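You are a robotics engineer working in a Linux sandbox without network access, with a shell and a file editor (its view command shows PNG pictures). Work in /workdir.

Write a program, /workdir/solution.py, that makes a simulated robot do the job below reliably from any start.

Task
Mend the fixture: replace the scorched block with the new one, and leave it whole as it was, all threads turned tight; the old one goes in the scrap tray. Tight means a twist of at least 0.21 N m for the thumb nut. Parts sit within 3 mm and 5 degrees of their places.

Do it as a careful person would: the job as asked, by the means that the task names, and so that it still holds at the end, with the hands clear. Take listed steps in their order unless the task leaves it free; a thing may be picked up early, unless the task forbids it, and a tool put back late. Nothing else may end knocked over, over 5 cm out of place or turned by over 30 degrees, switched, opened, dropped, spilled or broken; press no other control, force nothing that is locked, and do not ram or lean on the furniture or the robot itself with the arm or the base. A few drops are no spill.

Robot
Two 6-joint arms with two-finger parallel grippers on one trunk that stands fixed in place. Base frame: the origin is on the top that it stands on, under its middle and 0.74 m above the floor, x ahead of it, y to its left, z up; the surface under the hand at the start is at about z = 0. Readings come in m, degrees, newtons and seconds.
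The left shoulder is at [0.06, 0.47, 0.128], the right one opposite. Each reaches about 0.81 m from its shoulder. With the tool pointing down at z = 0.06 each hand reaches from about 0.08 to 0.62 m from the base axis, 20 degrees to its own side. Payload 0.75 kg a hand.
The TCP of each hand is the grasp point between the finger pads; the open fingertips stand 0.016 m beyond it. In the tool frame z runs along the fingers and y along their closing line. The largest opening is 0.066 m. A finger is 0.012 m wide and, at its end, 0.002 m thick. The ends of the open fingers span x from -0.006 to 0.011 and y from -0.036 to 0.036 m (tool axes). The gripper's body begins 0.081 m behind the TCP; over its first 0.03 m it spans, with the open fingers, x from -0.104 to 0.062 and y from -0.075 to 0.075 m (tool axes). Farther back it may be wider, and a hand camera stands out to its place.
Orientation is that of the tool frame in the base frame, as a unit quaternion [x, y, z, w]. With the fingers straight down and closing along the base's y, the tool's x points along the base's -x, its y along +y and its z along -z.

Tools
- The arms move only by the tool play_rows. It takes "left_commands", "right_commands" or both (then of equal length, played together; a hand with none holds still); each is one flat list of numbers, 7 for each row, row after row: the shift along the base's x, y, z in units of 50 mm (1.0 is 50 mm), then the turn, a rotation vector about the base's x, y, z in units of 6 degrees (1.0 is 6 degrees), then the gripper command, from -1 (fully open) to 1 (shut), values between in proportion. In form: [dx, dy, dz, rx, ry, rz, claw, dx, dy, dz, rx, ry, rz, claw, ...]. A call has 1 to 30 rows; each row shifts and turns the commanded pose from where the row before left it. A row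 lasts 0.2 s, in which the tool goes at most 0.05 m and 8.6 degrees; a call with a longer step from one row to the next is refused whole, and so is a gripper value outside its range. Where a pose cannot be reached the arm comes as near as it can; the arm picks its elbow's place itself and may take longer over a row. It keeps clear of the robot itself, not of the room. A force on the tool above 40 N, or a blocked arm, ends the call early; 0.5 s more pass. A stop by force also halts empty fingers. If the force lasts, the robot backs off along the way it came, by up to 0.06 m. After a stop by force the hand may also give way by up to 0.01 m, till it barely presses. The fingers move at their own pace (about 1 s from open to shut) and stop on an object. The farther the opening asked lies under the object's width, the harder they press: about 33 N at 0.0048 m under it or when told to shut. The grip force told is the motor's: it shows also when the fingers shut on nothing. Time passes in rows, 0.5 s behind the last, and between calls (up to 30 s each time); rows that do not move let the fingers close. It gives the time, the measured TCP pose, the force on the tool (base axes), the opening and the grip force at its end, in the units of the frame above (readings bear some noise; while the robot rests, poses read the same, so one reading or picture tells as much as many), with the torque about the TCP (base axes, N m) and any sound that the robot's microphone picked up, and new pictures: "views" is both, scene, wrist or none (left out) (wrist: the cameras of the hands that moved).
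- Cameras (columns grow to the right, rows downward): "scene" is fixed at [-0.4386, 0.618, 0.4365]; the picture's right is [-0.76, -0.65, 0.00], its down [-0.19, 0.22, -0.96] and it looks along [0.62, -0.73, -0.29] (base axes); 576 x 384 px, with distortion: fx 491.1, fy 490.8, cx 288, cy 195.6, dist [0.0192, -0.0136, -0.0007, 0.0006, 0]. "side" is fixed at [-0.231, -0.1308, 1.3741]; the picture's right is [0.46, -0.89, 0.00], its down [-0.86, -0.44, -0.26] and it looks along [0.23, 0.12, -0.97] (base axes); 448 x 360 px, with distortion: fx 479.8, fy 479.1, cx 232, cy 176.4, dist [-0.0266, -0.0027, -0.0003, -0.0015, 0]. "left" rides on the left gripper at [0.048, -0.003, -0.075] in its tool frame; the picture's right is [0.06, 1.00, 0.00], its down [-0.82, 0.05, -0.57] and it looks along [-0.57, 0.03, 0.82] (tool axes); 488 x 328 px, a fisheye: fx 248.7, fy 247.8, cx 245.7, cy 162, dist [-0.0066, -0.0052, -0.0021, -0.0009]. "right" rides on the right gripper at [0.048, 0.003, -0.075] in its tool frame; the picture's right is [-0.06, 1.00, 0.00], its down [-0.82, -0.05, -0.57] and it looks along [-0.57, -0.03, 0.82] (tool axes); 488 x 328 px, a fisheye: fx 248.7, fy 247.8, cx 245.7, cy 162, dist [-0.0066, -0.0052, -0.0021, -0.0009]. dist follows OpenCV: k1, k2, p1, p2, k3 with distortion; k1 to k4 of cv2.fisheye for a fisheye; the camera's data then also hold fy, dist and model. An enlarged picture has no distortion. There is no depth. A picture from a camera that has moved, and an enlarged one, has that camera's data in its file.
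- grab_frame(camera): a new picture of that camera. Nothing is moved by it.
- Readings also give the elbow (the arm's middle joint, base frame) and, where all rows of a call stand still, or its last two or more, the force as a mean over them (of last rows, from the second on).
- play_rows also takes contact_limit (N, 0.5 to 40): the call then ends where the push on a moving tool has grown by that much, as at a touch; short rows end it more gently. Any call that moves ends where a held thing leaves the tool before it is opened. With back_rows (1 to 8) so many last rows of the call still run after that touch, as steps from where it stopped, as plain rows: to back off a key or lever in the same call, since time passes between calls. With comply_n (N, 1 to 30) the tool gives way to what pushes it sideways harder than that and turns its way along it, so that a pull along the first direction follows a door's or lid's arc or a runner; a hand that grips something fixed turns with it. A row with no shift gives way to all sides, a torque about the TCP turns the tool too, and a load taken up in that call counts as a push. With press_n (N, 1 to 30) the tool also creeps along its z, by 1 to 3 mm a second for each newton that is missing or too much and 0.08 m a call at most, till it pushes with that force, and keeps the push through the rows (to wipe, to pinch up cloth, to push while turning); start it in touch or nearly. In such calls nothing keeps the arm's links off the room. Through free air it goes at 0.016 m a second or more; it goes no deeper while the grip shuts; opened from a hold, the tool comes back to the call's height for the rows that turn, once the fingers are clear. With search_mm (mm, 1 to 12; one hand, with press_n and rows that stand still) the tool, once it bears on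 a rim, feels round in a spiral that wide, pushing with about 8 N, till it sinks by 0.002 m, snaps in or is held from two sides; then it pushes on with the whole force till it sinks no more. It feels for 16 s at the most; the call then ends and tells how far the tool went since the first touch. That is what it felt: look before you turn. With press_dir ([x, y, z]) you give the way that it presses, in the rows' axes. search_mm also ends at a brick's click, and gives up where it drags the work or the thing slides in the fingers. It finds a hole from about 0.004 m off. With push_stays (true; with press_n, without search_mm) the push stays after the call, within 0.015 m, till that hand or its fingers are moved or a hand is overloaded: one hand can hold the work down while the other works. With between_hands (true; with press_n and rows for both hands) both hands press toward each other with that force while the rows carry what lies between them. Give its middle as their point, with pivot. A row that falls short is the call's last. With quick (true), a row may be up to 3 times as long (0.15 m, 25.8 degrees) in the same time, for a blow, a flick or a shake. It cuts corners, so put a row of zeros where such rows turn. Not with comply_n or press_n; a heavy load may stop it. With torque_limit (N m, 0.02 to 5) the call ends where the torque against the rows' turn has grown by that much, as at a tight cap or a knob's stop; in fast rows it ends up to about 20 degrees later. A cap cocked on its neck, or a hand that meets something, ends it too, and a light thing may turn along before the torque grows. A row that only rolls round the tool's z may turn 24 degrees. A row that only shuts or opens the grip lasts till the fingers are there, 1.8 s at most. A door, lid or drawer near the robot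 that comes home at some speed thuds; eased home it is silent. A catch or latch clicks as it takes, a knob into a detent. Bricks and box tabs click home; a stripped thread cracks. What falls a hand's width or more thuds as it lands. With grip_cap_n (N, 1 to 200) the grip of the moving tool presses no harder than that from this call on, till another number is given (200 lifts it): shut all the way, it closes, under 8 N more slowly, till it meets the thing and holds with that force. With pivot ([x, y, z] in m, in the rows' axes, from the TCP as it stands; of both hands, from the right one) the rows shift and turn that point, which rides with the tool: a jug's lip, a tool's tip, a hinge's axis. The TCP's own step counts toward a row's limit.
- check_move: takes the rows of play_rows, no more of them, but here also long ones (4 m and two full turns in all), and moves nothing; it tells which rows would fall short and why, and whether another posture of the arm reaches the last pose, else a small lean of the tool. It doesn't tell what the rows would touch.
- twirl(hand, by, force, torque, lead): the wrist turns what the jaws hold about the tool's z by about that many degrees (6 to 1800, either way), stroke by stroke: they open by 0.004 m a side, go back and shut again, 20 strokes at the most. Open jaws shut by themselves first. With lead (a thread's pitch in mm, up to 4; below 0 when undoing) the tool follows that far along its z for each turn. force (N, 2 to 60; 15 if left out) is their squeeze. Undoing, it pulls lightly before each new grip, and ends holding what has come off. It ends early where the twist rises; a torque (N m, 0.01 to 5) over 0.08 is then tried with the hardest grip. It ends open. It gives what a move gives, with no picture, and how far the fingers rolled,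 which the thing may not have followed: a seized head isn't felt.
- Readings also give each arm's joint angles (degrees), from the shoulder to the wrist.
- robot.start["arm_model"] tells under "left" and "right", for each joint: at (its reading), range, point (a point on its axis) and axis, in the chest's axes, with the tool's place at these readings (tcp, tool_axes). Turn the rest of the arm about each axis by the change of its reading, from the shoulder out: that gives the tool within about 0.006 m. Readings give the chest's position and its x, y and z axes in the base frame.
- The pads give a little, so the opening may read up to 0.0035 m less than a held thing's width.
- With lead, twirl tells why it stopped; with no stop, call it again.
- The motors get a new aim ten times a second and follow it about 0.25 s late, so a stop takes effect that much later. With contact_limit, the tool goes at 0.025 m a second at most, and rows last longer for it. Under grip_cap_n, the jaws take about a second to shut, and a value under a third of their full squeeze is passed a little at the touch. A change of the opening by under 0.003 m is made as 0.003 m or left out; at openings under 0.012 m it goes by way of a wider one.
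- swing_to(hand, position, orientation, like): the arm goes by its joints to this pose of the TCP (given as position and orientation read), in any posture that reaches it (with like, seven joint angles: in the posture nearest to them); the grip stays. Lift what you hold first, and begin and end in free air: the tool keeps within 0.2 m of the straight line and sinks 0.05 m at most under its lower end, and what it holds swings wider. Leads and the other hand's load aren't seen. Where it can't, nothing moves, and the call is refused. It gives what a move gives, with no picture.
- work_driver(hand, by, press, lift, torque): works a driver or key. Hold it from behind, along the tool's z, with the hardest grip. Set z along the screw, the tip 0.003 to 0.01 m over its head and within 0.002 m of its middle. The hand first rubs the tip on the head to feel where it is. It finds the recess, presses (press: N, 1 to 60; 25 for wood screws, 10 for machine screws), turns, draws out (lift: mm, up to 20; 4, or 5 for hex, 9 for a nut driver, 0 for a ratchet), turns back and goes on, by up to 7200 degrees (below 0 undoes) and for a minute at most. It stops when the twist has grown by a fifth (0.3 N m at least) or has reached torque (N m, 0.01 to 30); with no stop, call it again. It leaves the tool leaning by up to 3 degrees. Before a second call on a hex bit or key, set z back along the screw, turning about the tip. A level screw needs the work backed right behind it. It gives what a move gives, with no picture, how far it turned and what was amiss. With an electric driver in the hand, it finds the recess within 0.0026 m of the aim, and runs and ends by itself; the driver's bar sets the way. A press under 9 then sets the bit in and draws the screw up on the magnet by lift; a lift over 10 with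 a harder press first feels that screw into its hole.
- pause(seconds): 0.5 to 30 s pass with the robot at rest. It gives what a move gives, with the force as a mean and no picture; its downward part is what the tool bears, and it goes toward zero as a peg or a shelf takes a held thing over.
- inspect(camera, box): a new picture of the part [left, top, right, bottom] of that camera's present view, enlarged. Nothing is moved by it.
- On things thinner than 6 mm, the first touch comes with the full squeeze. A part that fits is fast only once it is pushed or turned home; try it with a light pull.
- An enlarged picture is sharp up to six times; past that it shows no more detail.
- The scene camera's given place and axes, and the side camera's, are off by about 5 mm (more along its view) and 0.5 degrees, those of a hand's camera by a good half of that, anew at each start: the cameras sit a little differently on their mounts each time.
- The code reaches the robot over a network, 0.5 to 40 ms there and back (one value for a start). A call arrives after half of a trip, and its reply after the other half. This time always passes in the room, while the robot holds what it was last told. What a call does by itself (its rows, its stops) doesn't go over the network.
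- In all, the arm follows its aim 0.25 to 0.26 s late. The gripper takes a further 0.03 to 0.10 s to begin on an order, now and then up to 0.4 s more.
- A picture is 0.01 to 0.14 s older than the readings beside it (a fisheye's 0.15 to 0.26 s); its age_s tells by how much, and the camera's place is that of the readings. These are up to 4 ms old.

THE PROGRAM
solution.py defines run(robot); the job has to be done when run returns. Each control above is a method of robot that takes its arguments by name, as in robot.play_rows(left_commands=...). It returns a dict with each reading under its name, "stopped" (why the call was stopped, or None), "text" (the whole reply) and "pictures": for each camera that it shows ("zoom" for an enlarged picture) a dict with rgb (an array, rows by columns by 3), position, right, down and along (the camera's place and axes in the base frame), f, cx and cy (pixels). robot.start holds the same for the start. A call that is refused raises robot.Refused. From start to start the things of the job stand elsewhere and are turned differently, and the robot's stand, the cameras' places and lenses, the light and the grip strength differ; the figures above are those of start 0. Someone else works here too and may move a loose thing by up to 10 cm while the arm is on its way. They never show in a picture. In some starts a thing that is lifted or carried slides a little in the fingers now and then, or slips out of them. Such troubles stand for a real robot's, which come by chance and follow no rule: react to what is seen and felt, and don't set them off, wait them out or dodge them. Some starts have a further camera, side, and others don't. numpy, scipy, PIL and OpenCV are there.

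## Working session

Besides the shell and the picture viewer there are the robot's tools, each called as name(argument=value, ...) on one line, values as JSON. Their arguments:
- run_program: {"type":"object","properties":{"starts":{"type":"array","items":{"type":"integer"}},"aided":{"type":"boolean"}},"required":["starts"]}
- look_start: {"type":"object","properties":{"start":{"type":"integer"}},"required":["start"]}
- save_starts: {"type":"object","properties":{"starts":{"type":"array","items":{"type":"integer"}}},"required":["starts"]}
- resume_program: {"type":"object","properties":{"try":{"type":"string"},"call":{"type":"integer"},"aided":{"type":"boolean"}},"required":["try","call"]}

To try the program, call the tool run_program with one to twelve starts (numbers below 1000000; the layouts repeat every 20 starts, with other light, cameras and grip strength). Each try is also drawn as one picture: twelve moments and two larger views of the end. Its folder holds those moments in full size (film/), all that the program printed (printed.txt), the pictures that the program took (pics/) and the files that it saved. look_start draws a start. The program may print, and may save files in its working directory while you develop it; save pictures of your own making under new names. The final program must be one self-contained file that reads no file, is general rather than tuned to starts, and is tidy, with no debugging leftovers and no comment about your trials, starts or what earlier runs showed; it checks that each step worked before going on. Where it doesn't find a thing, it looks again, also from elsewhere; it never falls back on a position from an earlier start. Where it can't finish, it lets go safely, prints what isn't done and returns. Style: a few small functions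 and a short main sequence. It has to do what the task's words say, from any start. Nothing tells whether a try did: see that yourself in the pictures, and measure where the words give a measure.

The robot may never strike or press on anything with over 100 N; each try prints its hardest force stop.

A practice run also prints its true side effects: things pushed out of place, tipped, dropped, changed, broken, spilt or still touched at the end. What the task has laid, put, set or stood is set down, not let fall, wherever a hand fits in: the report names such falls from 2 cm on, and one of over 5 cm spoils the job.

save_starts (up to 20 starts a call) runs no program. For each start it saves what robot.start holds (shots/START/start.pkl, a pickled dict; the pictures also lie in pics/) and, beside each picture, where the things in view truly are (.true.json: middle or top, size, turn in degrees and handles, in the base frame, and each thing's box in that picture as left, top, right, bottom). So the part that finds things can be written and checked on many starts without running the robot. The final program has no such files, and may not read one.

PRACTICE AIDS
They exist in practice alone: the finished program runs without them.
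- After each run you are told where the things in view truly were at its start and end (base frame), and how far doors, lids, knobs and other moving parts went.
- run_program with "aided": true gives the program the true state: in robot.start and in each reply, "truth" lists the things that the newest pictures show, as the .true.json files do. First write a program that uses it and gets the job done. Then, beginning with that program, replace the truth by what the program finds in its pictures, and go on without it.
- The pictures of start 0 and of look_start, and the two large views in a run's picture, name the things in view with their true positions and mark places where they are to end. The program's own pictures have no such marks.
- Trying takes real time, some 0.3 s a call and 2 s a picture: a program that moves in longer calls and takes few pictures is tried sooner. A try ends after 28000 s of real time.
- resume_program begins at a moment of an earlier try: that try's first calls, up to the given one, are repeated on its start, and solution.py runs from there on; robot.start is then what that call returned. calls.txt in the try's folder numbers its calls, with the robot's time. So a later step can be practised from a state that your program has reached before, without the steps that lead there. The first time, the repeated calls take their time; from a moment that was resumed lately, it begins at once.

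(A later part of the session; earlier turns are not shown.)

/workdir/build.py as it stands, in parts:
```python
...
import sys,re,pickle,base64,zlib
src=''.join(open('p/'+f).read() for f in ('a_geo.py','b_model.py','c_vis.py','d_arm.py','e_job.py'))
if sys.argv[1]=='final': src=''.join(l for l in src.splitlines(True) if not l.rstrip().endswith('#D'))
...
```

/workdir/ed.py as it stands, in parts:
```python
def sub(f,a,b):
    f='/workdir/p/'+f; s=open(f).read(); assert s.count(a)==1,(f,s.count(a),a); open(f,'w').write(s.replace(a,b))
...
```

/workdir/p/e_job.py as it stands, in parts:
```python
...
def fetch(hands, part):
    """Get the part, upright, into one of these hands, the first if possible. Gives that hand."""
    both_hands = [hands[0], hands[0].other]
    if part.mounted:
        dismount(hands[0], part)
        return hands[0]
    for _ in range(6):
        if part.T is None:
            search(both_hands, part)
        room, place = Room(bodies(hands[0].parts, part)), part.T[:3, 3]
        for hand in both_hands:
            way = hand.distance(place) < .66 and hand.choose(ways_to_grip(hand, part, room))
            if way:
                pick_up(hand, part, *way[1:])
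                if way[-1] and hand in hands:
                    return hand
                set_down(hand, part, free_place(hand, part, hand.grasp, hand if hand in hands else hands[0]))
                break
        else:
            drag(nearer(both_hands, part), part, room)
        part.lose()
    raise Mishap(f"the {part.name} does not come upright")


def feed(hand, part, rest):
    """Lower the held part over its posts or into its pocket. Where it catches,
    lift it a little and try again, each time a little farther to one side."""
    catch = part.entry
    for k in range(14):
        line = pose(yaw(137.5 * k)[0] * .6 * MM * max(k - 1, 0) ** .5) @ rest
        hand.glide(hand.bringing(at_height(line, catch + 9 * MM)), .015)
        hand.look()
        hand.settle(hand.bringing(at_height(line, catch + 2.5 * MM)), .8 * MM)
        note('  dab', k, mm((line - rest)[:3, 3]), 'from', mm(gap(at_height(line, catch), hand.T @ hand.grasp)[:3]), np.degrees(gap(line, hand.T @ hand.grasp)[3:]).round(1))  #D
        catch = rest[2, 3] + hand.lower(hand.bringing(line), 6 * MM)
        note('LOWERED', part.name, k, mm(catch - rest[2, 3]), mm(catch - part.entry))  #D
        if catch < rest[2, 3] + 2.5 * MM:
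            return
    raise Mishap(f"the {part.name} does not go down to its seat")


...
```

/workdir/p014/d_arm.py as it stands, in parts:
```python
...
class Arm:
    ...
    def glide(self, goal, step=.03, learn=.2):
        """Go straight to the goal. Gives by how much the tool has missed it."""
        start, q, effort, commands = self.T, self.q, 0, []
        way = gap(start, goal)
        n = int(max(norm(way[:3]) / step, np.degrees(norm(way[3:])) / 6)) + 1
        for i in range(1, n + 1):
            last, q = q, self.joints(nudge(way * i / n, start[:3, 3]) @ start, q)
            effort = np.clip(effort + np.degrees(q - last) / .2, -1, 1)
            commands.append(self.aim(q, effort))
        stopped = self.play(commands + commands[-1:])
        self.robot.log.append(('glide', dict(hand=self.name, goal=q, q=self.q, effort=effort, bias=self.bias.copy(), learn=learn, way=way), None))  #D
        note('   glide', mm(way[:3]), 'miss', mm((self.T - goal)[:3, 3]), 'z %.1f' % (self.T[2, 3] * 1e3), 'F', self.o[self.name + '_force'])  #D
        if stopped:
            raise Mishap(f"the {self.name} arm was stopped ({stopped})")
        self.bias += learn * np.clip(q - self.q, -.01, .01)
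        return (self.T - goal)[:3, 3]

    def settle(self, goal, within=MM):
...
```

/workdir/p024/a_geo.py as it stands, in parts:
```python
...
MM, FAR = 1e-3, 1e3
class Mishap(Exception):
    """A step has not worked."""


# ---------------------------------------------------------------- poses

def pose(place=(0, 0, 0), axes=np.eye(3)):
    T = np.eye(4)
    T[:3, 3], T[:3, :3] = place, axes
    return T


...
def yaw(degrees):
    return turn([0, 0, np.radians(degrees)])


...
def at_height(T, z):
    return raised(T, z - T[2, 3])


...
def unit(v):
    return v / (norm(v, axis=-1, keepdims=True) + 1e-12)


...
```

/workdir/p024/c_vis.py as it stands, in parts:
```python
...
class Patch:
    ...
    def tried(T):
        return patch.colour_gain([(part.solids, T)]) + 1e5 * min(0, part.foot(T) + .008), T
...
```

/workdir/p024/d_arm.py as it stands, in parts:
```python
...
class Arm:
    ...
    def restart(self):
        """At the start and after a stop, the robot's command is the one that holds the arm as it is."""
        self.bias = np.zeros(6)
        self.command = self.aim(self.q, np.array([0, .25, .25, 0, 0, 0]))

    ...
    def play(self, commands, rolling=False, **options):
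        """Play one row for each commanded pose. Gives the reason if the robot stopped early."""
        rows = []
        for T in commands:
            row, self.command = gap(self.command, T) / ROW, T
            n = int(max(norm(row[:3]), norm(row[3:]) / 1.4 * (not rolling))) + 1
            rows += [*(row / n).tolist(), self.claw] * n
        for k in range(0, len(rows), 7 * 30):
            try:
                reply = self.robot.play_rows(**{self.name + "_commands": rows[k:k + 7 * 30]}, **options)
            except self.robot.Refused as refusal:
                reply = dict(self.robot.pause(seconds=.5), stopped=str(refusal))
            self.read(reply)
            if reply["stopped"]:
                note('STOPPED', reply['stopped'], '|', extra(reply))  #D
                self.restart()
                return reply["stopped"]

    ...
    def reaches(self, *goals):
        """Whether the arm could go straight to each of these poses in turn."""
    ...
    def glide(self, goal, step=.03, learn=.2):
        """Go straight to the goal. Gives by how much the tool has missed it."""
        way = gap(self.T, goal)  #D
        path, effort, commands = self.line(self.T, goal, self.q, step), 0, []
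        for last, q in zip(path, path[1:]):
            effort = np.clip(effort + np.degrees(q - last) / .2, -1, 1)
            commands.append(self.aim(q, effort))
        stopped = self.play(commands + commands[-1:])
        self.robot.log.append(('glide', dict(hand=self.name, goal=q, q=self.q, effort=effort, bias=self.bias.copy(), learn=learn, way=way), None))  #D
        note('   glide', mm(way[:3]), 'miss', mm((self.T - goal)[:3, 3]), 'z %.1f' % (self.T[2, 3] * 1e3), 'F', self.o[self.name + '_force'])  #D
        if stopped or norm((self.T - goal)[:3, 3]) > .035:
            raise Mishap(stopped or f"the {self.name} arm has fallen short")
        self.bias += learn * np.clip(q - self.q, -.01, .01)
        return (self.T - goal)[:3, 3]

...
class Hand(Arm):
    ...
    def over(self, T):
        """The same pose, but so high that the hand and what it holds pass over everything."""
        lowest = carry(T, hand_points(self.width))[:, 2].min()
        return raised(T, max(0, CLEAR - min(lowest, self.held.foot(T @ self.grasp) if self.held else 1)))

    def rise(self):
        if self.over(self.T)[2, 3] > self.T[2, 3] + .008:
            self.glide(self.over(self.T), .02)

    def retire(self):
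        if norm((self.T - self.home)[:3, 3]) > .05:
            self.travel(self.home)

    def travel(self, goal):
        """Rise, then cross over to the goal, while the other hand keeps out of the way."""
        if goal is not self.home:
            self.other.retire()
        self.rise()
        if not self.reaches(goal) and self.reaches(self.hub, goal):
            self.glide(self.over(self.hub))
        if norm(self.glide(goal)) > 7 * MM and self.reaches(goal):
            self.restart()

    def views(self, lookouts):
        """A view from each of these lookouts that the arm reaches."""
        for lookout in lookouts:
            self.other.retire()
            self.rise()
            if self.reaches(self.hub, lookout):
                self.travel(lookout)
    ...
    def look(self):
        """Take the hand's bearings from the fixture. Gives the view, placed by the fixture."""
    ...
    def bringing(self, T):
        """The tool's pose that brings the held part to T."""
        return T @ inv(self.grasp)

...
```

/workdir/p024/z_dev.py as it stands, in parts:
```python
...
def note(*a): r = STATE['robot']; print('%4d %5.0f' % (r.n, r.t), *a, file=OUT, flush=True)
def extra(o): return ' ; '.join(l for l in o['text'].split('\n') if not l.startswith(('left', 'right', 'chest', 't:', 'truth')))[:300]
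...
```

```bash
cd /workdir && cp -r p p025 && cat > tmp/e1.py <<'E'
from ed import *
sub('a_geo.py','''    """A step has not worked."""
''','''    """A step has not worked."""


class Shortfall(Mishap):
    """An arm has not got to where it was sent."""
''')
sub('d_arm.py','''        """Play one row for each commanded pose. Gives the reason if the robot stopped early."""
''','''        """Play one row for each commanded pose, up to the first that is out of reach.
        Gives the reason if anything else has stopped the robot."""
''')
sub('d_arm.py','''            if reply["stopped"]:
                note('STOPPED', reply['stopped'], '|', extra(reply))  #D
''','''            if reply["stopped"] or "out of reach" in reply["text"]:
                note('STOPPED', reply['stopped'], '|', extra(reply), [l for l in reply['text'].split('\\n') if 'out of reach' in l])  #D
''')
sub('d_arm.py','''        if stopped or norm((self.T - goal)[:3, 3]) > .035:
            raise Mishap(stopped or f"the {self.name} arm has fallen short")
''','''        if stopped:
            raise Mishap(stopped)
        if norm((self.T - goal)[:3, 3]) > .035:
            raise Shortfall(f"the {self.name} arm has fallen short")
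''')
sub('d_arm.py','''        """Rise, then cross over to the goal, while the other hand keeps out of the way."""
        if goal is not self.home:
            self.other.retire()
        self.rise()
        if not self.reaches(goal) and self.reaches(self.hub, goal):
            self.glide(self.over(self.hub))
        if norm(self.glide(goal)) > 7 * MM and self.reaches(goal):
            self.restart()
''','''        """Rise, then cross over to the goal, while the other hand keeps out of the way."""
        if goal is not self.home:
            self.other.retire()
        self.rise()
        if norm(self.cross(goal)) > 7 * MM and self.reaches(goal):
            self.restart()

    def cross(self, goal):
        """Go to the goal straight or, failing that, by the hub. Gives by how much the tool has missed it."""
        with suppress(Shortfall):
            if self.reaches(goal) or not self.reaches(self.hub, goal):
                return self.glide(goal)
        self.glide(self.over(self.hub))
        return self.glide(goal)
''')
sub('e_job.py','''    """Lower the held part over its posts or into its pocket. Where it catches,
    lift it a little and try again, each time a little farther to one side."""
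    catch = part.entry
    for k in range(14):
        line = pose(yaw(137.5 * k)[0] * .6 * MM * max(k - 1, 0) ** .5) @ rest
        hand.glide(hand.bringing(at_height(line, catch + 9 * MM)), .015)
        hand.look()
''','''    """Lower the held part over its posts or into its pocket. Where it catches, lift it a little and try
    again: each time farther to one side or, once it is on the posts, a step from where they hold it."""
    catch, line = part.entry, rest
    for k in range(18):
        hand.glide(hand.bringing(at_height(line, catch + 9 * MM)), .015)
        hand.look()
        aside = yaw(137.5 * k)[0] * .6 * MM * max(k - 1, 0) ** .5
        if catch < part.entry - .015:
            aside = unit(aside) * MM + (hand.T @ hand.grasp - rest)[:3, 3] * [1, 1, 0]
        line = pose(aside) @ rest
''')
sub('e_job.py','''                if way[-1] and hand in hands:
''','''                if way[-1] and hand in hands:
                    hand.tried.pop()  # a grip that has worked may be used again
''')
E
PYTHONPATH=. python3 tmp/e1.py && python3 build.py final && awk 'length>110' solution.py; python3 build.py dev && python3 -m py_compile solution.py
```

```text
1490 lines
1579 lines
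```

run_program(starts=[565,571,572,573,574,575,576,577,578,579,580,581])

```text
start 565: the program ran to its end; ended at 1200 s after 1052 calls; force stops 0; side effects: none; picture: runs/029_start565/film.png
truly, at the start (base frame, m): new block middle [0.243, 0.146, 0.016], turned -104.0 degrees; nest plate middle [0.17, 0.01, 0.073], turned -90.0 degrees; pressure bridge middle [0.17, 0.01, 0.099], turned -90.0 degrees; spacer sleeve middle [0.17, 0.078, 0.09], turned -90.0 degrees; thrust collar middle [0.17, 0.078, 0.121], turned -90.0 degrees; spacer sleeve middle [0.17, -0.058, 0.09], turned -90.0 degrees; thrust collar middle [0.17, -0.058, 0.121], turned -90.0 degrees; thumb nut middle [0.17, 0.078, 0.134], turned -90.0 degrees; thumb nut middle [0.17, -0.058, 0.134], turned -90.0 degrees; scorched block middle [0.17, 0.01, 0.06], turned -90.0 degrees; scrap bin top [0.134, -0.25, 0.004], turned -122.0 degrees; leaflet middle [0.461, 0.009, 0.133], turned -77.0 degrees; scrap tray middle [0.134, -0.25, 0.023], turned -122.0 degrees
truly, at the end (base frame, m): new block middle [0.17, 0.01, 0.06], turned -90.0 degrees; nest plate middle [0.17, 0.01, 0.073], turned -90.0 degrees; pressure bridge middle [0.17, 0.01, 0.099], turned -90.0 degrees; spacer sleeve middle [0.171, 0.078, 0.09], turned -90.0 degrees; thrust collar middle [0.171, 0.078, 0.121], turned -90.0 degrees; spacer sleeve middle [0.17, -0.058, 0.09], turned -90.0 degrees; thrust collar middle [0.171, -0.058, 0.121], turned -91.0 degrees; thumb nut middle [0.17, 0.078, 0.134], turned -15.0 degrees; thumb nut middle [0.17, -0.058, 0.134], turned 19.0 degrees; scorched block middle [0.135, -0.249, 0.02], turned -32.0 degrees; scrap bin top [0.134, -0.25, 0.004], turned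 -122.0 degrees; scrap tray middle [0.134, -0.25, 0.023], turned -122.0 degrees
A nut is tightened with 0.60 N m.
A nut is tightened with 0.52 N m.
real 2216 s

start 571: the program ran to its end; ended at 1222 s after 1098 calls; force stops 0; side effects: none; picture: runs/029_start571/film.png
truly, at the start (base frame, m): new block middle [0.238, 0.178, 0.016], turned 61.0 degrees; nest plate middle [0.17, 0.01, 0.073], turned -90.0 degrees; pressure bridge middle [0.17, 0.01, 0.099], turned -90.0 degrees; spacer sleeve middle [0.17, 0.078, 0.09], turned -90.0 degrees; thrust collar middle [0.17, 0.078, 0.121], turned -90.0 degrees; spacer sleeve middle [0.17, -0.058, 0.09], turned -90.0 degrees; thrust collar middle [0.17, -0.058, 0.121], turned -90.0 degrees; thumb nut middle [0.17, 0.078, 0.134], turned -90.0 degrees; thumb nut middle [0.17, -0.058, 0.134], turned -90.0 degrees; scorched block middle [0.17, 0.01, 0.06], turned -90.0 degrees; scrap bin top [0.19, -0.25, 0.004], turned -83.0 degrees; leaflet middle [0.442, -0.04, 0.133], turned -96.0 degrees; scrap tray middle [0.19, -0.25, 0.023], turned -83.0 degrees
truly, at the end (base frame, m): new block middle [0.17, 0.01, 0.06], turned 90.0 degrees; nest plate middle [0.17, 0.01, 0.073], turned -90.0 degrees; pressure bridge middle [0.17, 0.011, 0.099], turned -90.0 degrees; spacer sleeve middle [0.171, 0.078, 0.09], turned -90.0 degrees; thrust collar middle [0.171, 0.078, 0.121], turned -90.0 degrees; spacer sleeve middle [0.17, -0.058, 0.09], turned -90.0 degrees; thrust collar middle [0.17, -0.057, 0.121], turned -91.0 degrees; thumb nut middle [0.17, 0.078, 0.134], turned -10.0 degrees; thumb nut middle [0.17, -0.058, 0.134], turned 20.0 degrees; scorched block middle [0.19, -0.248, 0.02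], turned -173.0 degrees; scrap bin top [0.19, -0.25, 0.004], turned -83.0 degrees; scrap tray middle [0.19, -0.25, 0.023], turned -83.0 degrees
A nut is tightened with 0.49 N m.
A nut is tightened with 0.54 N m.
real 2248 s

start 572: the program ran to its end; ended at 1234 s after 1081 calls; force stops 0; side effects: none; picture: runs/029_start572/film.png
truly, at the start (base frame, m): new block middle [0.254, 0.192, 0.016], turned 21.0 degrees; nest plate middle [0.22, 0.01, 0.073], turned -90.0 degrees; pressure bridge middle [0.22, 0.01, 0.099], turned -90.0 degrees; spacer sleeve middle [0.22, 0.078, 0.09], turned -90.0 degrees; thrust collar middle [0.22, 0.078, 0.121], turned -90.0 degrees; spacer sleeve middle [0.22, -0.058, 0.09], turned -90.0 degrees; thrust collar middle [0.22, -0.058, 0.121], turned -90.0 degrees; thumb nut middle [0.22, 0.078, 0.134], turned -90.0 degrees; thumb nut middle [0.22, -0.058, 0.134], turned -90.0 degrees; scorched block middle [0.22, 0.01, 0.06], turned -90.0 degrees; scrap bin top [0.294, -0.209, 0.004], turned -106.0 degrees; scrap tray middle [0.294, -0.209, 0.023], turned -106.0 degrees; leaflet middle [0.535, 0.118, 0.133], turned -91.0 degrees
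truly, at the end (base frame, m): new block middle [0.22, 0.01, 0.06], turned 90.0 degrees; nest plate middle [0.221, 0.01, 0.073], turned -90.0 degrees; pressure bridge middle [0.22, 0.009, 0.099], turned -90.0 degrees; spacer sleeve middle [0.221, 0.078, 0.09], turned -105.0 degrees; thrust collar middle [0.221, 0.078, 0.121], turned -90.0 degrees; spacer sleeve middle [0.22, -0.058, 0.09], turned -89.0 degrees; thrust collar middle [0.22, -0.058, 0.121], turned -91.0 degrees; thumb nut middle [0.22, 0.078, 0.134], turned -25.0 degrees; thumb nut middle [0.22, -0.058, 0.134], turned 7.0 degrees; scorched block middle [0.296, -0.207, 0.02], turned -16.0 degrees; scrap bin top [0.294, -0.209, 0.004], turned -106.0 degrees; scrap tray middle [0.294, -0.209, 0.023], turned -106.0 degrees
A nut is tightened with 0.56 N m.
A nut is tightened with 0.57 N m.
real 2254 s

start 573: the program ran to its end; ended at 1226 s after 1099 calls; force stops 0; side effects: none; picture: runs/029_start573/film.png
truly, at the start (base frame, m): new block middle [0.338, 0.191, 0.016], turned -124.0 degrees; nest plate middle [0.27, 0.01, 0.073], turned -90.0 degrees; pressure bridge middle [0.27, 0.01, 0.099], turned -90.0 degrees; spacer sleeve middle [0.27, 0.078, 0.09], turned -90.0 degrees; thrust collar middle [0.27, 0.078, 0.121], turned -90.0 degrees; spacer sleeve middle [0.27, -0.058, 0.09], turned -90.0 degrees; thrust collar middle [0.27, -0.058, 0.121], turned -90.0 degrees; thumb nut middle [0.27, 0.078, 0.134], turned -90.0 degrees; thumb nut middle [0.27, -0.058, 0.134], turned -90.0 degrees; scorched block middle [0.27, 0.01, 0.06], turned -90.0 degrees; scrap bin top [0.224, -0.273, 0.004], turned -82.0 degrees; scrap tray middle [0.224, -0.273, 0.023], turned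 -82.0 degrees; leaflet middle [0.556, -0.057, 0.133], turned -83.0 degrees
truly, at the end (base frame, m): new block middle [0.27, 0.01, 0.06], turned -90.0 degrees; nest plate middle [0.271, 0.01, 0.073], turned -90.0 degrees; pressure bridge middle [0.27, 0.01, 0.099], turned -90.0 degrees; spacer sleeve middle [0.27, 0.078, 0.09], turned -90.0 degrees; thrust collar middle [0.271, 0.078, 0.121], turned -90.0 degrees; spacer sleeve middle [0.271, -0.058, 0.09], turned -90.0 degrees; thrust collar middle [0.27, -0.058, 0.121], turned -90.0 degrees; thumb nut middle [0.27, 0.078, 0.134], turned -20.0 degrees; thumb nut middle [0.27, -0.058, 0.134], turned 27.0 degrees; scorched block middle [0.222, -0.272, 0.02], turned -172.0 degrees; scrap bin top [0.224, -0.273, 0.004], turned -82.0 degrees; scrap tray middle [0.224, -0.273, 0.023], turned -82.0 degrees
Mishap: the left hand has met something
A nut is tightened with 0.49 N m.
A nut is tightened with 0.59 N m.
real 2257 s

start 574: the program ran to its end; ended at 1223 s after 1052 calls; force stops 0; side effects: none; picture: runs/029_start574/film.png
truly, at the start (base frame, m): new block middle [0.305, 0.245, 0.016], turned -135.0 degrees; nest plate middle [0.22, -0.04, 0.073], turned -90.0 degrees; pressure bridge middle [0.22, -0.04, 0.099], turned -90.0 degrees; spacer sleeve middle [0.22, 0.028, 0.09], turned -90.0 degrees; thrust collar middle [0.22, 0.028, 0.121], turned -90.0 degrees; spacer sleeve middle [0.22, -0.108, 0.09], turned -90.0 degrees; thrust collar middle [0.22, -0.108, 0.121], turned -90.0 degrees; thumb nut middle [0.22, 0.028, 0.134], turned -90.0 degrees; thumb nut middle [0.22, -0.108, 0.134], turned -90.0 degrees; scorched block middle [0.22, -0.04, 0.06], turned -90.0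 degrees; scrap bin top [0.249, -0.276, 0.004], turned -61.0 degrees; leaflet middle [0.509, -0.113, 0.133], turned -86.0 degrees; scrap tray middle [0.249, -0.276, 0.023], turned -61.0 degrees
truly, at the end (base frame, m): new block middle [0.22, -0.04, 0.06], turned -90.0 degrees; nest plate middle [0.22, -0.04, 0.073], turned -90.0 degrees; pressure bridge middle [0.22, -0.04, 0.099], turned -90.0 degrees; spacer sleeve middle [0.221, 0.028, 0.09], turned -90.0 degrees; thrust collar middle [0.221, 0.028, 0.121], turned -90.0 degrees; spacer sleeve middle [0.22, -0.108, 0.09], turned -90.0 degrees; thrust collar middle [0.22, -0.107, 0.121], turned -90.0 degrees; thumb nut middle [0.22, 0.028, 0.134], turned -4.0 degrees; thumb nut middle [0.22, -0.108, 0.134], turned 11.0 degrees; scorched block middle [0.248, -0.275, 0.02], turned -151.0 degrees; scrap bin top [0.249, -0.276, 0.004], turned -61.0 degrees; scrap tray middle [0.249, -0.276, 0.023], turned -61.0 degrees
A nut is tightened with 0.54 N m.
A nut is tightened with 0.49 N m.
real 2338 s

start 575: the program ran to its end; ended at 1211 s after 1086 calls; force stops 0; side effects: none; picture: runs/029_start575/film.png
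truly, at the start (base frame, m): new block middle [0.34, 0.11, 0.016], turned -55.0 degrees; nest plate middle [0.27, -0.04, 0.073], turned -90.0 degrees; pressure bridge middle [0.27, -0.04, 0.099], turned -90.0 degrees; spacer sleeve middle [0.27, 0.028, 0.09], turned -90.0 degrees; thrust collar middle [0.27, 0.028, 0.121], turned -90.0 degrees; spacer sleeve middle [0.27, -0.108, 0.09], turned -90.0 degrees; thrust collar middle [0.27, -0.108, 0.121], turned -90.0 degrees; thumb nut middle [0.27, 0.028, 0.134], turned -90.0 degrees; thumb nut middle [0.27, -0.108, 0.134], turned -90.0 degrees; scorched block middle [0.27, -0.04, 0.06], turned -90.0 degrees; scrap bin top [0.242, -0.33, 0.004], turned -72.0 degrees; scrap tray middle [0.242, -0.33, 0.023], turned -72.0 degrees; leaflet middle [0.562, 0.0, 0.133], turned -76.0 degrees
truly, at the end (base frame, m): new block middle [0.27, -0.04, 0.06], turned -90.0 degrees; nest plate middle [0.271, -0.04, 0.073], turned -90.0 degrees; pressure bridge middle [0.27, -0.04, 0.099], turned -90.0 degrees; spacer sleeve middle [0.27, 0.028, 0.09], turned -90.0 degrees; thrust collar middle [0.27, 0.028, 0.121], turned -91.0 degrees; spacer sleeve middle [0.27, -0.108, 0.09], turned -104.0 degrees; thrust collar middle [0.271, -0.108, 0.121], turned -76.0 degrees; thumb nut middle [0.27, 0.028, 0.134], turned -29.0 degrees; thumb nut middle [0.27, -0.108, 0.134], turned 29.0 degrees; scorched block middle [0.244, -0.328, 0.02], turned -162.0 degrees; scrap bin top [0.242, -0.33, 0.004], turned -72.0 degrees; scrap tray middle [0.242, -0.33, 0.023], turned -72.0 degrees
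A nut is tightened with 0.53 N m.
A nut is tightened with 0.51 N m.
real 2192 s

start 576: the program ran to its end; ended at 1194 s after 1056 calls; force stops 0; side effects: none; picture: runs/029_start576/film.png
truly, at the start (base frame, m): new block middle [0.274, 0.351, 0.016], turned -73.0 degrees; nest plate middle [0.17, 0.01, 0.073], turned -90.0 degrees; pressure bridge middle [0.17, 0.01, 0.099], turned -90.0 degrees; spacer sleeve middle [0.17, 0.078, 0.09], turned -90.0 degrees; thrust collar middle [0.17, 0.078, 0.121], turned -90.0 degrees; spacer sleeve middle [0.17, -0.058, 0.09], turned -90.0 degrees; thrust collar middle [0.17, -0.058, 0.121], turned -90.0 degrees; thumb nut middle [0.17, 0.078, 0.134], turned -90.0 degrees; thumb nut middle [0.17, -0.058, 0.134], turned -90.0 degrees; scorched block middle [0.17, 0.01, 0.06], turned -90.0 degrees; scrap bin top [0.173, -0.23, 0.004], turned -106.0 degrees; leaflet middle [0.464, 0.034, 0.133], turned -85.0 degrees; scrap tray middle [0.173, -0.23, 0.023], turned -106.0 degrees
truly, at the end (base frame, m): new block middle [0.17, 0.01, 0.06], turned -90.0 degrees; nest plate middle [0.171, 0.01, 0.073], turned -90.0 degrees; pressure bridge middle [0.171, 0.01, 0.099], turned -90.0 degrees; spacer sleeve middle [0.171, 0.078, 0.09], turned -90.0 degrees; thrust collar middle [0.171, 0.078, 0.121], turned -90.0 degrees; spacer sleeve middle [0.17, -0.058, 0.09], turned -90.0 degrees; thrust collar middle [0.171, -0.058, 0.121], turned -91.0 degrees; thumb nut middle [0.17, 0.078, 0.134], turned -8.0 degrees; thumb nut middle [0.17, -0.058, 0.134], turned -46.0 degrees; scorched block middle [0.173, -0.227, 0.02], turned -16.0 degrees; scrap bin top [0.173, -0.23, 0.004], turned -106.0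 degrees; scrap tray middle [0.173, -0.23, 0.023], turned -106.0 degrees
Mishap: the new block is not where it was
A nut is tightened with 0.52 N m.
A nut is tightened with 0.53 N m.
real 2213 s

start 577: the program ran to its end; ended at 1199 s after 1062 calls; force stops 0; side effects: none; picture: runs/029_start577/film.png
truly, at the start (base frame, m): new block middle [0.253, 0.187, 0.016], turned 107.0 degrees; nest plate middle [0.17, 0.01, 0.073], turned -90.0 degrees; pressure bridge middle [0.17, 0.01, 0.099], turned -90.0 degrees; spacer sleeve middle [0.17, 0.078, 0.09], turned -90.0 degrees; thrust collar middle [0.17, 0.078, 0.121], turned -90.0 degrees; spacer sleeve middle [0.17, -0.058, 0.09], turned -90.0 degrees; thrust collar middle [0.17, -0.058, 0.121], turned -90.0 degrees; thumb nut middle [0.17, 0.078, 0.134], turned -90.0 degrees; thumb nut middle [0.17, -0.058, 0.134], turned -90.0 degrees; scorched block middle [0.17, 0.01, 0.06], turned -90.0 degrees; scrap bin top [0.228, -0.293, 0.004], turned -79.0 degrees; leaflet middle [0.476, -0.084, 0.133], turned -92.0 degrees; scrap tray middle [0.228, -0.293, 0.023], turned -79.0 degrees
truly, at the end (base frame, m): new block middle [0.17, 0.01, 0.06], turned 90.0 degrees; nest plate middle [0.171, 0.009, 0.073], turned -90.0 degrees; pressure bridge middle [0.17, 0.01, 0.099], turned -90.0 degrees; spacer sleeve middle [0.17, 0.078, 0.09], turned -91.0 degrees; thrust collar middle [0.17, 0.078, 0.121], turned -91.0 degrees; spacer sleeve middle [0.17, -0.058, 0.09], turned -92.0 degrees; thrust collar middle [0.17, -0.057, 0.121], turned -90.0 degrees; thumb nut middle [0.17, 0.078, 0.134], turned 2.0 degrees; thumb nut middle [0.17, -0.058, 0.134], turned 3.0 degrees; scorched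 block middle [0.229, -0.294, 0.02], turned -169.0 degrees; scrap bin top [0.228, -0.293, 0.004], turned -79.0 degrees; scrap tray middle [0.228, -0.293, 0.023], turned -79.0 degrees; leaflet middle [0.476, -0.084, 0.133], turned -92.0 degrees
A nut is tightened with 0.50 N m.
A nut is tightened with 0.49 N m.
real 2244 s

start 578: the program ran to its end; ended at 1262 s after 1126 calls; force stops 0; side effects: none; picture: runs/029_start578/film.png
truly, at the start (base frame, m): new block middle [0.27, 0.237, 0.016], turned -142.0 degrees; nest plate middle [0.27, 0.01, 0.073], turned -90.0 degrees; pressure bridge middle [0.27, 0.01, 0.099], turned -90.0 degrees; spacer sleeve middle [0.27, 0.078, 0.09], turned -90.0 degrees; thrust collar middle [0.27, 0.078, 0.121], turned -90.0 degrees; spacer sleeve middle [0.27, -0.058, 0.09], turned -90.0 degrees; thrust collar middle [0.27, -0.058, 0.121], turned -90.0 degrees; thumb nut middle [0.27, 0.078, 0.134], turned -90.0 degrees; thumb nut middle [0.27, -0.058, 0.134], turned -90.0 degrees; scorched block middle [0.27, 0.01, 0.06], turned -90.0 degrees; scrap bin top [0.235, -0.333, 0.004], turned -73.0 degrees; leaflet middle [0.546, -0.004, 0.133], turned -91.0 degrees; scrap tray middle [0.235, -0.333, 0.023], turned -73.0 degrees
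truly, at the end (base frame, m): new block middle [0.27, 0.01, 0.06], turned -90.0 degrees; nest plate middle [0.27, 0.009, 0.073], turned -90.0 degrees; pressure bridge middle [0.27, 0.009, 0.099], turned -90.0 degrees; spacer sleeve middle [0.271, 0.078, 0.09], turned -90.0 degrees; thrust collar middle [0.271, 0.078, 0.121], turned -90.0 degrees; spacer sleeve middle [0.27, -0.058, 0.09], turned -90.0 degrees; thrust collar middle [0.271, -0.058, 0.121], turned -91.0 degrees; thumb nut middle [0.27, 0.078, 0.134], turned -39.0 degrees; thumb nut middle [0.27, -0.058, 0.134], turned 21.0 degrees; scorched block middle [0.236, -0.336, 0.02], turned -163.0 degrees; scrap bin top [0.235, -0.333, 0.004], turned -73.0 degrees; scrap tray middle [0.235, -0.333, 0.023], turned -73.0 degrees
A nut is tightened with 0.53 N m.
A nut is tightened with 0.55 N m.
real 2439 s

start 579: the program ran to its end; ended at 1204 s after 1085 calls; force stops 0; side effects: none; picture: runs/029_start579/film.png
truly, at the start (base frame, m): new block middle [0.276, 0.316, 0.016], turned -58.0 degrees; nest plate middle [0.22, 0.06, 0.073], turned -90.0 degrees; pressure bridge middle [0.22, 0.06, 0.099], turned -90.0 degrees; spacer sleeve middle [0.22, 0.128, 0.09], turned -90.0 degrees; thrust collar middle [0.22, 0.128, 0.121], turned -90.0 degrees; spacer sleeve middle [0.22, -0.008, 0.09], turned -90.0 degrees; thrust collar middle [0.22, -0.008, 0.121], turned -90.0 degrees; thumb nut middle [0.22, 0.128, 0.134], turned -90.0 degrees; thumb nut middle [0.22, -0.008, 0.134], turned -90.0 degrees; scorched block middle [0.22, 0.06, 0.06], turned -90.0 degrees; scrap bin top [0.187, -0.234, 0.004], turned -126.0 degrees; leaflet middle [0.496, 0.09, 0.133], turned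 -84.0 degrees; scrap tray middle [0.187, -0.234, 0.023], turned -126.0 degrees
truly, at the end (base frame, m): new block middle [0.22, 0.06, 0.06], turned -90.0 degrees; nest plate middle [0.22, 0.06, 0.073], turned -90.0 degrees; pressure bridge middle [0.22, 0.06, 0.099], turned -90.0 degrees; spacer sleeve middle [0.22, 0.128, 0.09], turned -90.0 degrees; thrust collar middle [0.221, 0.128, 0.121], turned -90.0 degrees; spacer sleeve middle [0.221, -0.008, 0.09], turned -90.0 degrees; thrust collar middle [0.22, -0.008, 0.121], turned -91.0 degrees; thumb nut middle [0.22, 0.128, 0.134], turned -13.0 degrees; thumb nut middle [0.22, -0.008, 0.134], turned 18.0 degrees; scorched block middle [0.189, -0.232, 0.02], turned -36.0 degrees; scrap bin top [0.187, -0.234, 0.004], turned -126.0 degrees; scrap tray middle [0.187, -0.234, 0.023], turned -126.0 degrees
Mishap: stopped in row 5 (left hand): the held thing left the tool; the commanded pose is now the measured one
A nut is tightened with 0.57 N m.
A nut is tightened with 0.50 N m.
real 2308 s

start 580: the program ran to its end; ended at 1187 s after 1069 calls; force stops 0; side effects: none; picture: runs/029_start580/film.png
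truly, at the start (base frame, m): new block middle [0.186, 0.297, 0.016], turned 119.0 degrees; nest plate middle [0.17, 0.01, 0.073], turned -90.0 degrees; pressure bridge middle [0.17, 0.01, 0.099], turned -90.0 degrees; spacer sleeve middle [0.17, 0.078, 0.09], turned -90.0 degrees; thrust collar middle [0.17, 0.078, 0.121], turned -90.0 degrees; spacer sleeve middle [0.17, -0.058, 0.09], turned -90.0 degrees; thrust collar middle [0.17, -0.058, 0.121], turned -90.0 degrees; thumb nut middle [0.17, 0.078, 0.134], turned -90.0 degrees; thumb nut middle [0.17, -0.058, 0.134], turned -90.0 degrees; scorched block middle [0.17, 0.01, 0.06], turned -90.0 degrees; scrap bin top [0.103, -0.264, 0.004], turned -92.0 degrees; leaflet middle [0.473, -0.043, 0.133], turned -90.0 degrees; scrap tray middle [0.103, -0.264, 0.023], turned -92.0 degrees
truly, at the end (base frame, m): new block middle [0.17, 0.01, 0.06], turned 90.0 degrees; nest plate middle [0.17, 0.01, 0.073], turned -90.0 degrees; pressure bridge middle [0.171, 0.01, 0.099], turned -90.0 degrees; spacer sleeve middle [0.17, 0.078, 0.09], turned -165.0 degrees; thrust collar middle [0.171, 0.078, 0.121], turned -91.0 degrees; spacer sleeve middle [0.17, -0.058, 0.09], turned -90.0 degrees; thrust collar middle [0.17, -0.058, 0.121], turned -90.0 degrees; thumb nut middle [0.17, 0.078, 0.134], turned 1.0 degrees; thumb nut middle [0.17, -0.058, 0.134], turned -48.0 degrees; scorched block middle [0.103, -0.261, 0.02], turned -1.0 degrees; scrap bin top [0.103, -0.264, 0.004], turned -92.0 degrees; scrap tray middle [0.103, -0.264, 0.023], turned -92.0 degrees
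A nut is tightened with 0.51 N m.
A nut is tightened with 0.57 N m.
real 2313 s

start 581: the program ran to its end; ended at 1240 s after 1134 calls; force stops 0; side effects: none; picture: runs/029_start581/film.png
truly, at the start (base frame, m): new block middle [0.173, 0.275, 0.016], turned 63.0 degrees; nest plate middle [0.22, 0.06, 0.073], turned -90.0 degrees; pressure bridge middle [0.22, 0.06, 0.099], turned -90.0 degrees; spacer sleeve middle [0.22, 0.128, 0.09], turned -90.0 degrees; thrust collar middle [0.22, 0.128, 0.121], turned -90.0 degrees; spacer sleeve middle [0.22, -0.008, 0.09], turned -90.0 degrees; thrust collar middle [0.22, -0.008, 0.121], turned -90.0 degrees; thumb nut middle [0.22, 0.128, 0.134], turned -90.0 degrees; thumb nut middle [0.22, -0.008, 0.134], turned -90.0 degrees; scorched block middle [0.22, 0.06, 0.06], turned -90.0 degrees; scrap bin top [0.194, -0.243, 0.004], turned -109.0 degrees; leaflet middle [0.507, 0.207, 0.133], turned -82.0 degrees; scrap tray middle [0.194, -0.243, 0.023], turned -109.0 degrees
truly, at the end (base frame, m): new block middle [0.22, 0.06, 0.06], turned 90.0 degrees; nest plate middle [0.221, 0.059, 0.073], turned -90.0 degrees; pressure bridge middle [0.22, 0.06, 0.099], turned -90.0 degrees; spacer sleeve middle [0.22, 0.128, 0.09], turned -90.0 degrees; thrust collar middle [0.221, 0.128, 0.121], turned 66.0 degrees; spacer sleeve middle [0.22, -0.008, 0.09], turned -91.0 degrees; thrust collar middle [0.22, -0.008, 0.121], turned -91.0 degrees; thumb nut middle [0.22, 0.128, 0.134], turned -24.0 degrees; thumb nut middle [0.22, -0.008, 0.134], turned 19.0 degrees; scorched block middle [0.195, -0.242, 0.02], turned -18.0 degrees; scrap bin top [0.194, -0.243, 0.004], turned -109.0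 degrees; scrap tray middle [0.194, -0.243, 0.023], turned -109.0 degrees; leaflet middle [0.507, 0.207, 0.133], turned -82.0 degrees
Mishap: the collar is not where it was
A nut is tightened with 0.55 N m.
A nut is tightened with 0.55 N m.
real 2281 s
```

```bash
cd /workdir; for d in runs/029_*; do awk -v d=$(basename $d) '/LOWERED/{ if($5==0){ if(n>1) s=s " | " cur; cur=$4 ":"; n=0}; cur=cur " " $6; n++ } END{ if(n>1) s=s " | " cur; if(s) print d, s}' $d/out.txt; done; grep -H "out of reach" runs/029_*/out.txt | cut -c1-250; grep -B22 -A3 "MISHAP" runs/029_start573/out.txt | cut -c1-160; for s in 576 580 577; do echo == $s; grep -E "stroke|TIGHT" runs/029_start$s/out.txt | tail -22 | cut -c1-120; done
```

```text
029_start565  | plate: 50.6 0.4
029_start571  | plate: 50.9 50.6 50.6 0.1 | bridge: 33.5 -0.8 | nut: 4.4 4.0 4.6 -0.6
029_start572  | bridge: 12.1 -0.4 | nut: 4.8 -0.4 | nut: 4.6 -0.2
029_start578  | bridge: 12.2 11.9 12.1 -0.9 | nut: 4.6 4.9 4.9 5.7 -0.0
029_start579  | nut: 4.7 5.0 -0.5
029_start581  | bridge: 11.5 -0.8 | nut: 5.0 5.2 -0.1
 426   514  measure tray 0.90 moved [ 2.1 -4.8  0.8] [-0.3  0.2 -0.4] at [ 248.4 -271.8    0.8]
 428   515    glide [ 3.6 -4.3  0.6] miss [-0.1  0.   0.4] z 186.4 F [1.7, 3.3, -0.6]
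 429   518    glide [   0.1   -0.  -124.4] miss [ 1.8 -0.3 -1.1] z 61.0 F [-0.7, 0.2, 1.4]
 430   519    glide [ -1.8   0.3 -16.9] miss [ 1.1  0.9 -0.2] z 43.9 F [0.0, 0.1, 1.0]
 431   520    glide [-1.1 -0.9 -3. ] miss [-0.3  0.8 -1. ] z 39.9 F [0.1, 0.9, 1.6]
 432   520    glide [ 0.3 -0.8 -1.5] miss [0.3 0.9 0. ] z 38.4 F [0.6, 0.4, 1.7]
 433   521    glide [-0.3 -0.9 -2.5] miss [ 0.1 -0.2 -1.2] z 34.7 F [-0.4, -0.1, 1.4]
 434   522    glide [-0.1  0.2 -1.3] miss [ 1.   0.1 -1.3] z 32.1 F [-0.8, -1.3, 1.7]
 435   523    glide [-1.  -0.1 -1.2] miss [1.2 0.6 0.7] z 31.6 F [-0.2, 0.9, 6.6]
 436   524    glide [-1.2 -0.6 -3.2] miss [1.4 1.  3. ] z 31.4 F [0.7, 0.1, 16.9]
 439   527    glide [ 0.1 -0.1 35. ] miss [-0.5 -0.4  0.2] z 66.4 F [-0.1, -0.6, -2.1]
 441   528  measure scorched block 0.99 moved [-0.7 -0.3  0.6] [-0.5  2.5 -0. ] at [ 249.2 -271.     4.6]
 441   528 ===== put_on left right new block
 442   531    glide [  0.    0.  107.7] miss [ 0.9  0.5 -0.3] z 174.0 F [1.1, -0.7, -2.0]
 444   534    glide [-80.7 -79.7 126. ] miss [-0.3 -2.  -0.6] z 299.4 F [0.5, -0.6, -3.2]
 445   534  chosen left 0.233 [355.4 204.2  26. ] lean 0 heading 148 refused 0
 447   537    glide [ 184.5 -144.3 -125.4] miss [-1.1 -1.2  0.2] z 174.2 F [-4.1, 2.7, -1.8]
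 449   539    glide [  0.9   1.3 -68.3] miss [ 0.  -0.5  0.8] z 106.8 F [-0.3, -0.7, 1.9]
 451   540  measure new block 0.58 moved [ 9.  -3.8 -4.1] [-0.4 -0.4 -0.7] at [364.4 200.4  -4.1]
 452   542    glide [  9.   -3.3 -59.6] miss [0.4 0.3 1.4] z 48.4 F [0.2, -0.7, 1.9]
 454   543  measure new block 0.57 moved [0.1 0.  2.9] [-0.3 -0.4  0. ] at [364.4 200.5  -1.2]
 455   544    glide [ -0.1  -0.4 -23.2] miss [ 5.5 -5.7 22. ] z 46.8 F [-4.5, 5.7, 38.4]
 455   544 MISHAP the left hand has met something
 455   544 ===== mishap left new block
 457   547    glide [  0.   0. 128.] miss [ 1.2  0.4 -1.7] z 173.1 F [-0.5, 0.3, -2.4]
 459   548  chosen left 0.000 [364.3 215.5 189.7] lean 0 heading 90 refused 0
== 576
1010  1147 stroke 0.2 37 0.0304 0.02 [-1.5  2.1 18.4] 0.2
1011  1148 stroke 0.2 22 0.0304 0.07 [-1.4  2.6 18.6] 0.1
1012  1149 stroke 0.2 7 0.0301 0.05 [-1.1  2.8 18.6] -0.8
1013  1150 stroke 0.2 -7 0.0301 0.02 [-0.7  2.8 18.3] 0.0
1014  1151 stroke 0.2 -22 0.0301 0.07 [-0.3  2.8 18.3] -2.8
1015  1152 stroke 0.2 -37 0.0301 0.06 [ 0.2  2.7 18.4] -1.1
1016  1153 stroke 0.2 -52 0.0301 0.08 [ 0.5  2.5 18.4] -1.3
1017  1154 stroke 0.2 -66 0.0301 0.06 [ 0.9  2.1 18.3] -0.2
1018  1154 stroke 0.2 -81 0.0301 0.1 [ 1.1  1.7 18.3] -0.3
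1019  1155 stroke 0.2 -96 0.0301 0.16 [ 1.3  1.3 18.3] -3.7
1020  1156 stroke 0.2 -111 0.0301 0.1 [ 1.3  0.9 18.3] -5.1
1021  1157 stroke 0.2 -125 0.0301 0.18 [ 0.9  0.5 18. ] -3.4
1022  1158 stroke 0.2 -140 0.0301 0.21 [ 0.7  0.1 18.1] -5.2
1023  1159 stroke 0.2 -155 0.0301 0.21 [ 0.4  0.1 18.3] -4.5
1028  1167 stroke -0.9 140 0.0301 0.28 [-0.9 -0.2 18.3] 0.2
1029  1168 stroke -0.9 125 0.0301 0.41 [-1.3  0.  18.3] 0.2
1030  1169 stroke -0.9 111 0.0301 0.47 [-1.6  0.2 18.3] 0.5
1031  1170 stroke -0.9 96 0.0304 0.57 [-2.1  0.2 18.1] 0.9
1033  1172 stroke -0.9 81 0.029 0.25 [-6.3  0.5 17.9] 0.0
1038  1177 stroke -1.1 140 0.0294 0.44 [-1.3 -0.5 18.7] -0.7
1039  1178 stroke -1.1 125 0.0301 0.51 [-2.1 -1.3 18.8] 0.8
1040  1179 TIGHT 0.53
== 580
1013  1128 stroke 0.3 -22 0.0299 0.05 [-0.4  2.4 18.7] -3.1
1014  1129 stroke 0.3 -37 0.0299 0.06 [-0.1  2.3 18.7] -4.7
1015  1130 stroke 0.3 -52 0.0299 0.04 [ 0.1  2.2 18.7] -4.7
1016  1131 stroke 0.3 -66 0.0299 0.08 [ 0.4  2.2 18.6] -6.6
1017  1132 stroke 0.3 -81 0.0299 0.09 [ 0.6  2.  18.6] -4.7
1018  1133 stroke 0.3 -96 0.0299 0.11 [ 0.7  1.7 18.5] -5.7
1019  1134 stroke 0.3 -111 0.0299 0.12 [ 0.5  1.3 18.7] -8.2
1020  1135 stroke 0.3 -125 0.0299 0.14 [ 0.5  1.  18.6] -5.2
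1021  1136 stroke 0.3 -140 0.0299 0.19 [ 0.4  0.8 18.6] -5.3
1022  1137 stroke 0.3 -155 0.0299 0.26 [ 0.6  0.6 18.2] -5.1
1027  1145 stroke -0.8 140 0.0295 0.22 [-1.4 -0.3 18.3] 0.8
1028  1146 stroke -0.8 125 0.0295 0.27 [-1.9 -0.3 18.3] 0.7
1029  1147 stroke -0.8 111 0.0295 0.36 [-2.3 -0.  18.3] -0.2
1030  1148 stroke -0.8 96 0.0295 0.42 [-3.2 -0.  18.4] 0.7
1031  1148 stroke -0.8 81 0.0295 0.52 [-4.4  0.5 18.1] 0.9
1033  1150 stroke -0.8 66 0.0277 0.33 [-8.2  2.4 18.3] 1.5
1038  1156 stroke -1.1 140 0.0293 0.27 [-2.4 -3.1 19.9] 7.9
1039  1157 stroke -1.1 125 0.0281 0.36 [-5.9 -5.6 19.9] 7.2
1044  1163 stroke -1.1 140 0.0302 0.55 [-0.7 -0.1 19.3] 5.0
1046  1165 stroke -1.1 125 0.029 0.24 [-4.3 -3.1 19.4] 3.0
1052  1171 stroke -1.1 140 0.0297 0.65 [-0.4  0.2 18.9] 1.8
1053  1172 TIGHT 0.57
== 577
1017  1153 stroke -0.2 52 0.0296 0.02 [-2.3  2.5 18.2] 2.1
1018  1154 stroke -0.2 37 0.0296 0.05 [-2.   2.7 18.1] 2.1
1019  1155 stroke -0.2 22 0.0296 0.04 [-1.7  3.  18. ] 1.3
1020  1156 stroke -0.2 7 0.0296 0.03 [-1.1  3.3 18. ] 0.3
1021  1157 stroke -0.2 -7 0.0296 0.07 [-0.6  3.4 18. ] 0.3
1022  1158 stroke -0.2 -22 0.0296 0.05 [-0.4  3.7 17.9] -5.6
1023  1159 stroke -0.2 -37 0.0296 0.05 [ 0.1  3.6 17.9] -0.7
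1024  1160 stroke -0.2 -52 0.0296 0.09 [ 0.6  3.1 18. ] -10.6
1025  1161 stroke -0.2 -66 0.0296 0.07 [ 1.   2.8 17.9] -3.4
1026  1162 stroke -0.2 -81 0.0296 0.1 [ 1.4  2.5 17.9] -8.5
1027  1163 stroke -0.2 -96 0.0296 0.12 [ 1.5  2.  17.9] -9.5
1028  1164 stroke -0.2 -111 0.0296 0.11 [ 1.5  1.6 18.1] -5.2
1029  1165 stroke -0.2 -125 0.0296 0.18 [ 1.4  1.2 18.1] -9.1
1030  1166 stroke -0.2 -140 0.0296 0.2 [ 1.1  0.9 17.9] -6.4
1031  1167 stroke -0.2 -155 0.0296 0.25 [ 0.8  0.5 17.9] -7.6
1036  1174 stroke -1.1 140 0.0299 0.22 [-2.4 -1.4 19.5] 4.8
1037  1175 stroke -1.1 125 0.0296 0.33 [-4.3 -2.1 19.7] 7.2
1038  1176 stroke -1.1 111 0.0296 0.35 [-5.2 -1.1 19.5] 6.9
1043  1182 stroke -1.1 140 0.0296 0.37 [-0.6  1.  17.5] -4.3
1044  1182 stroke -1.1 125 0.0296 0.44 [-0.5  1.3 17.6] -6.6
1045  1183 stroke -1.1 111 0.0296 0.52 [-0.1  1.6 17.6] -8.1
1046  1184 TIGHT 0.49
```

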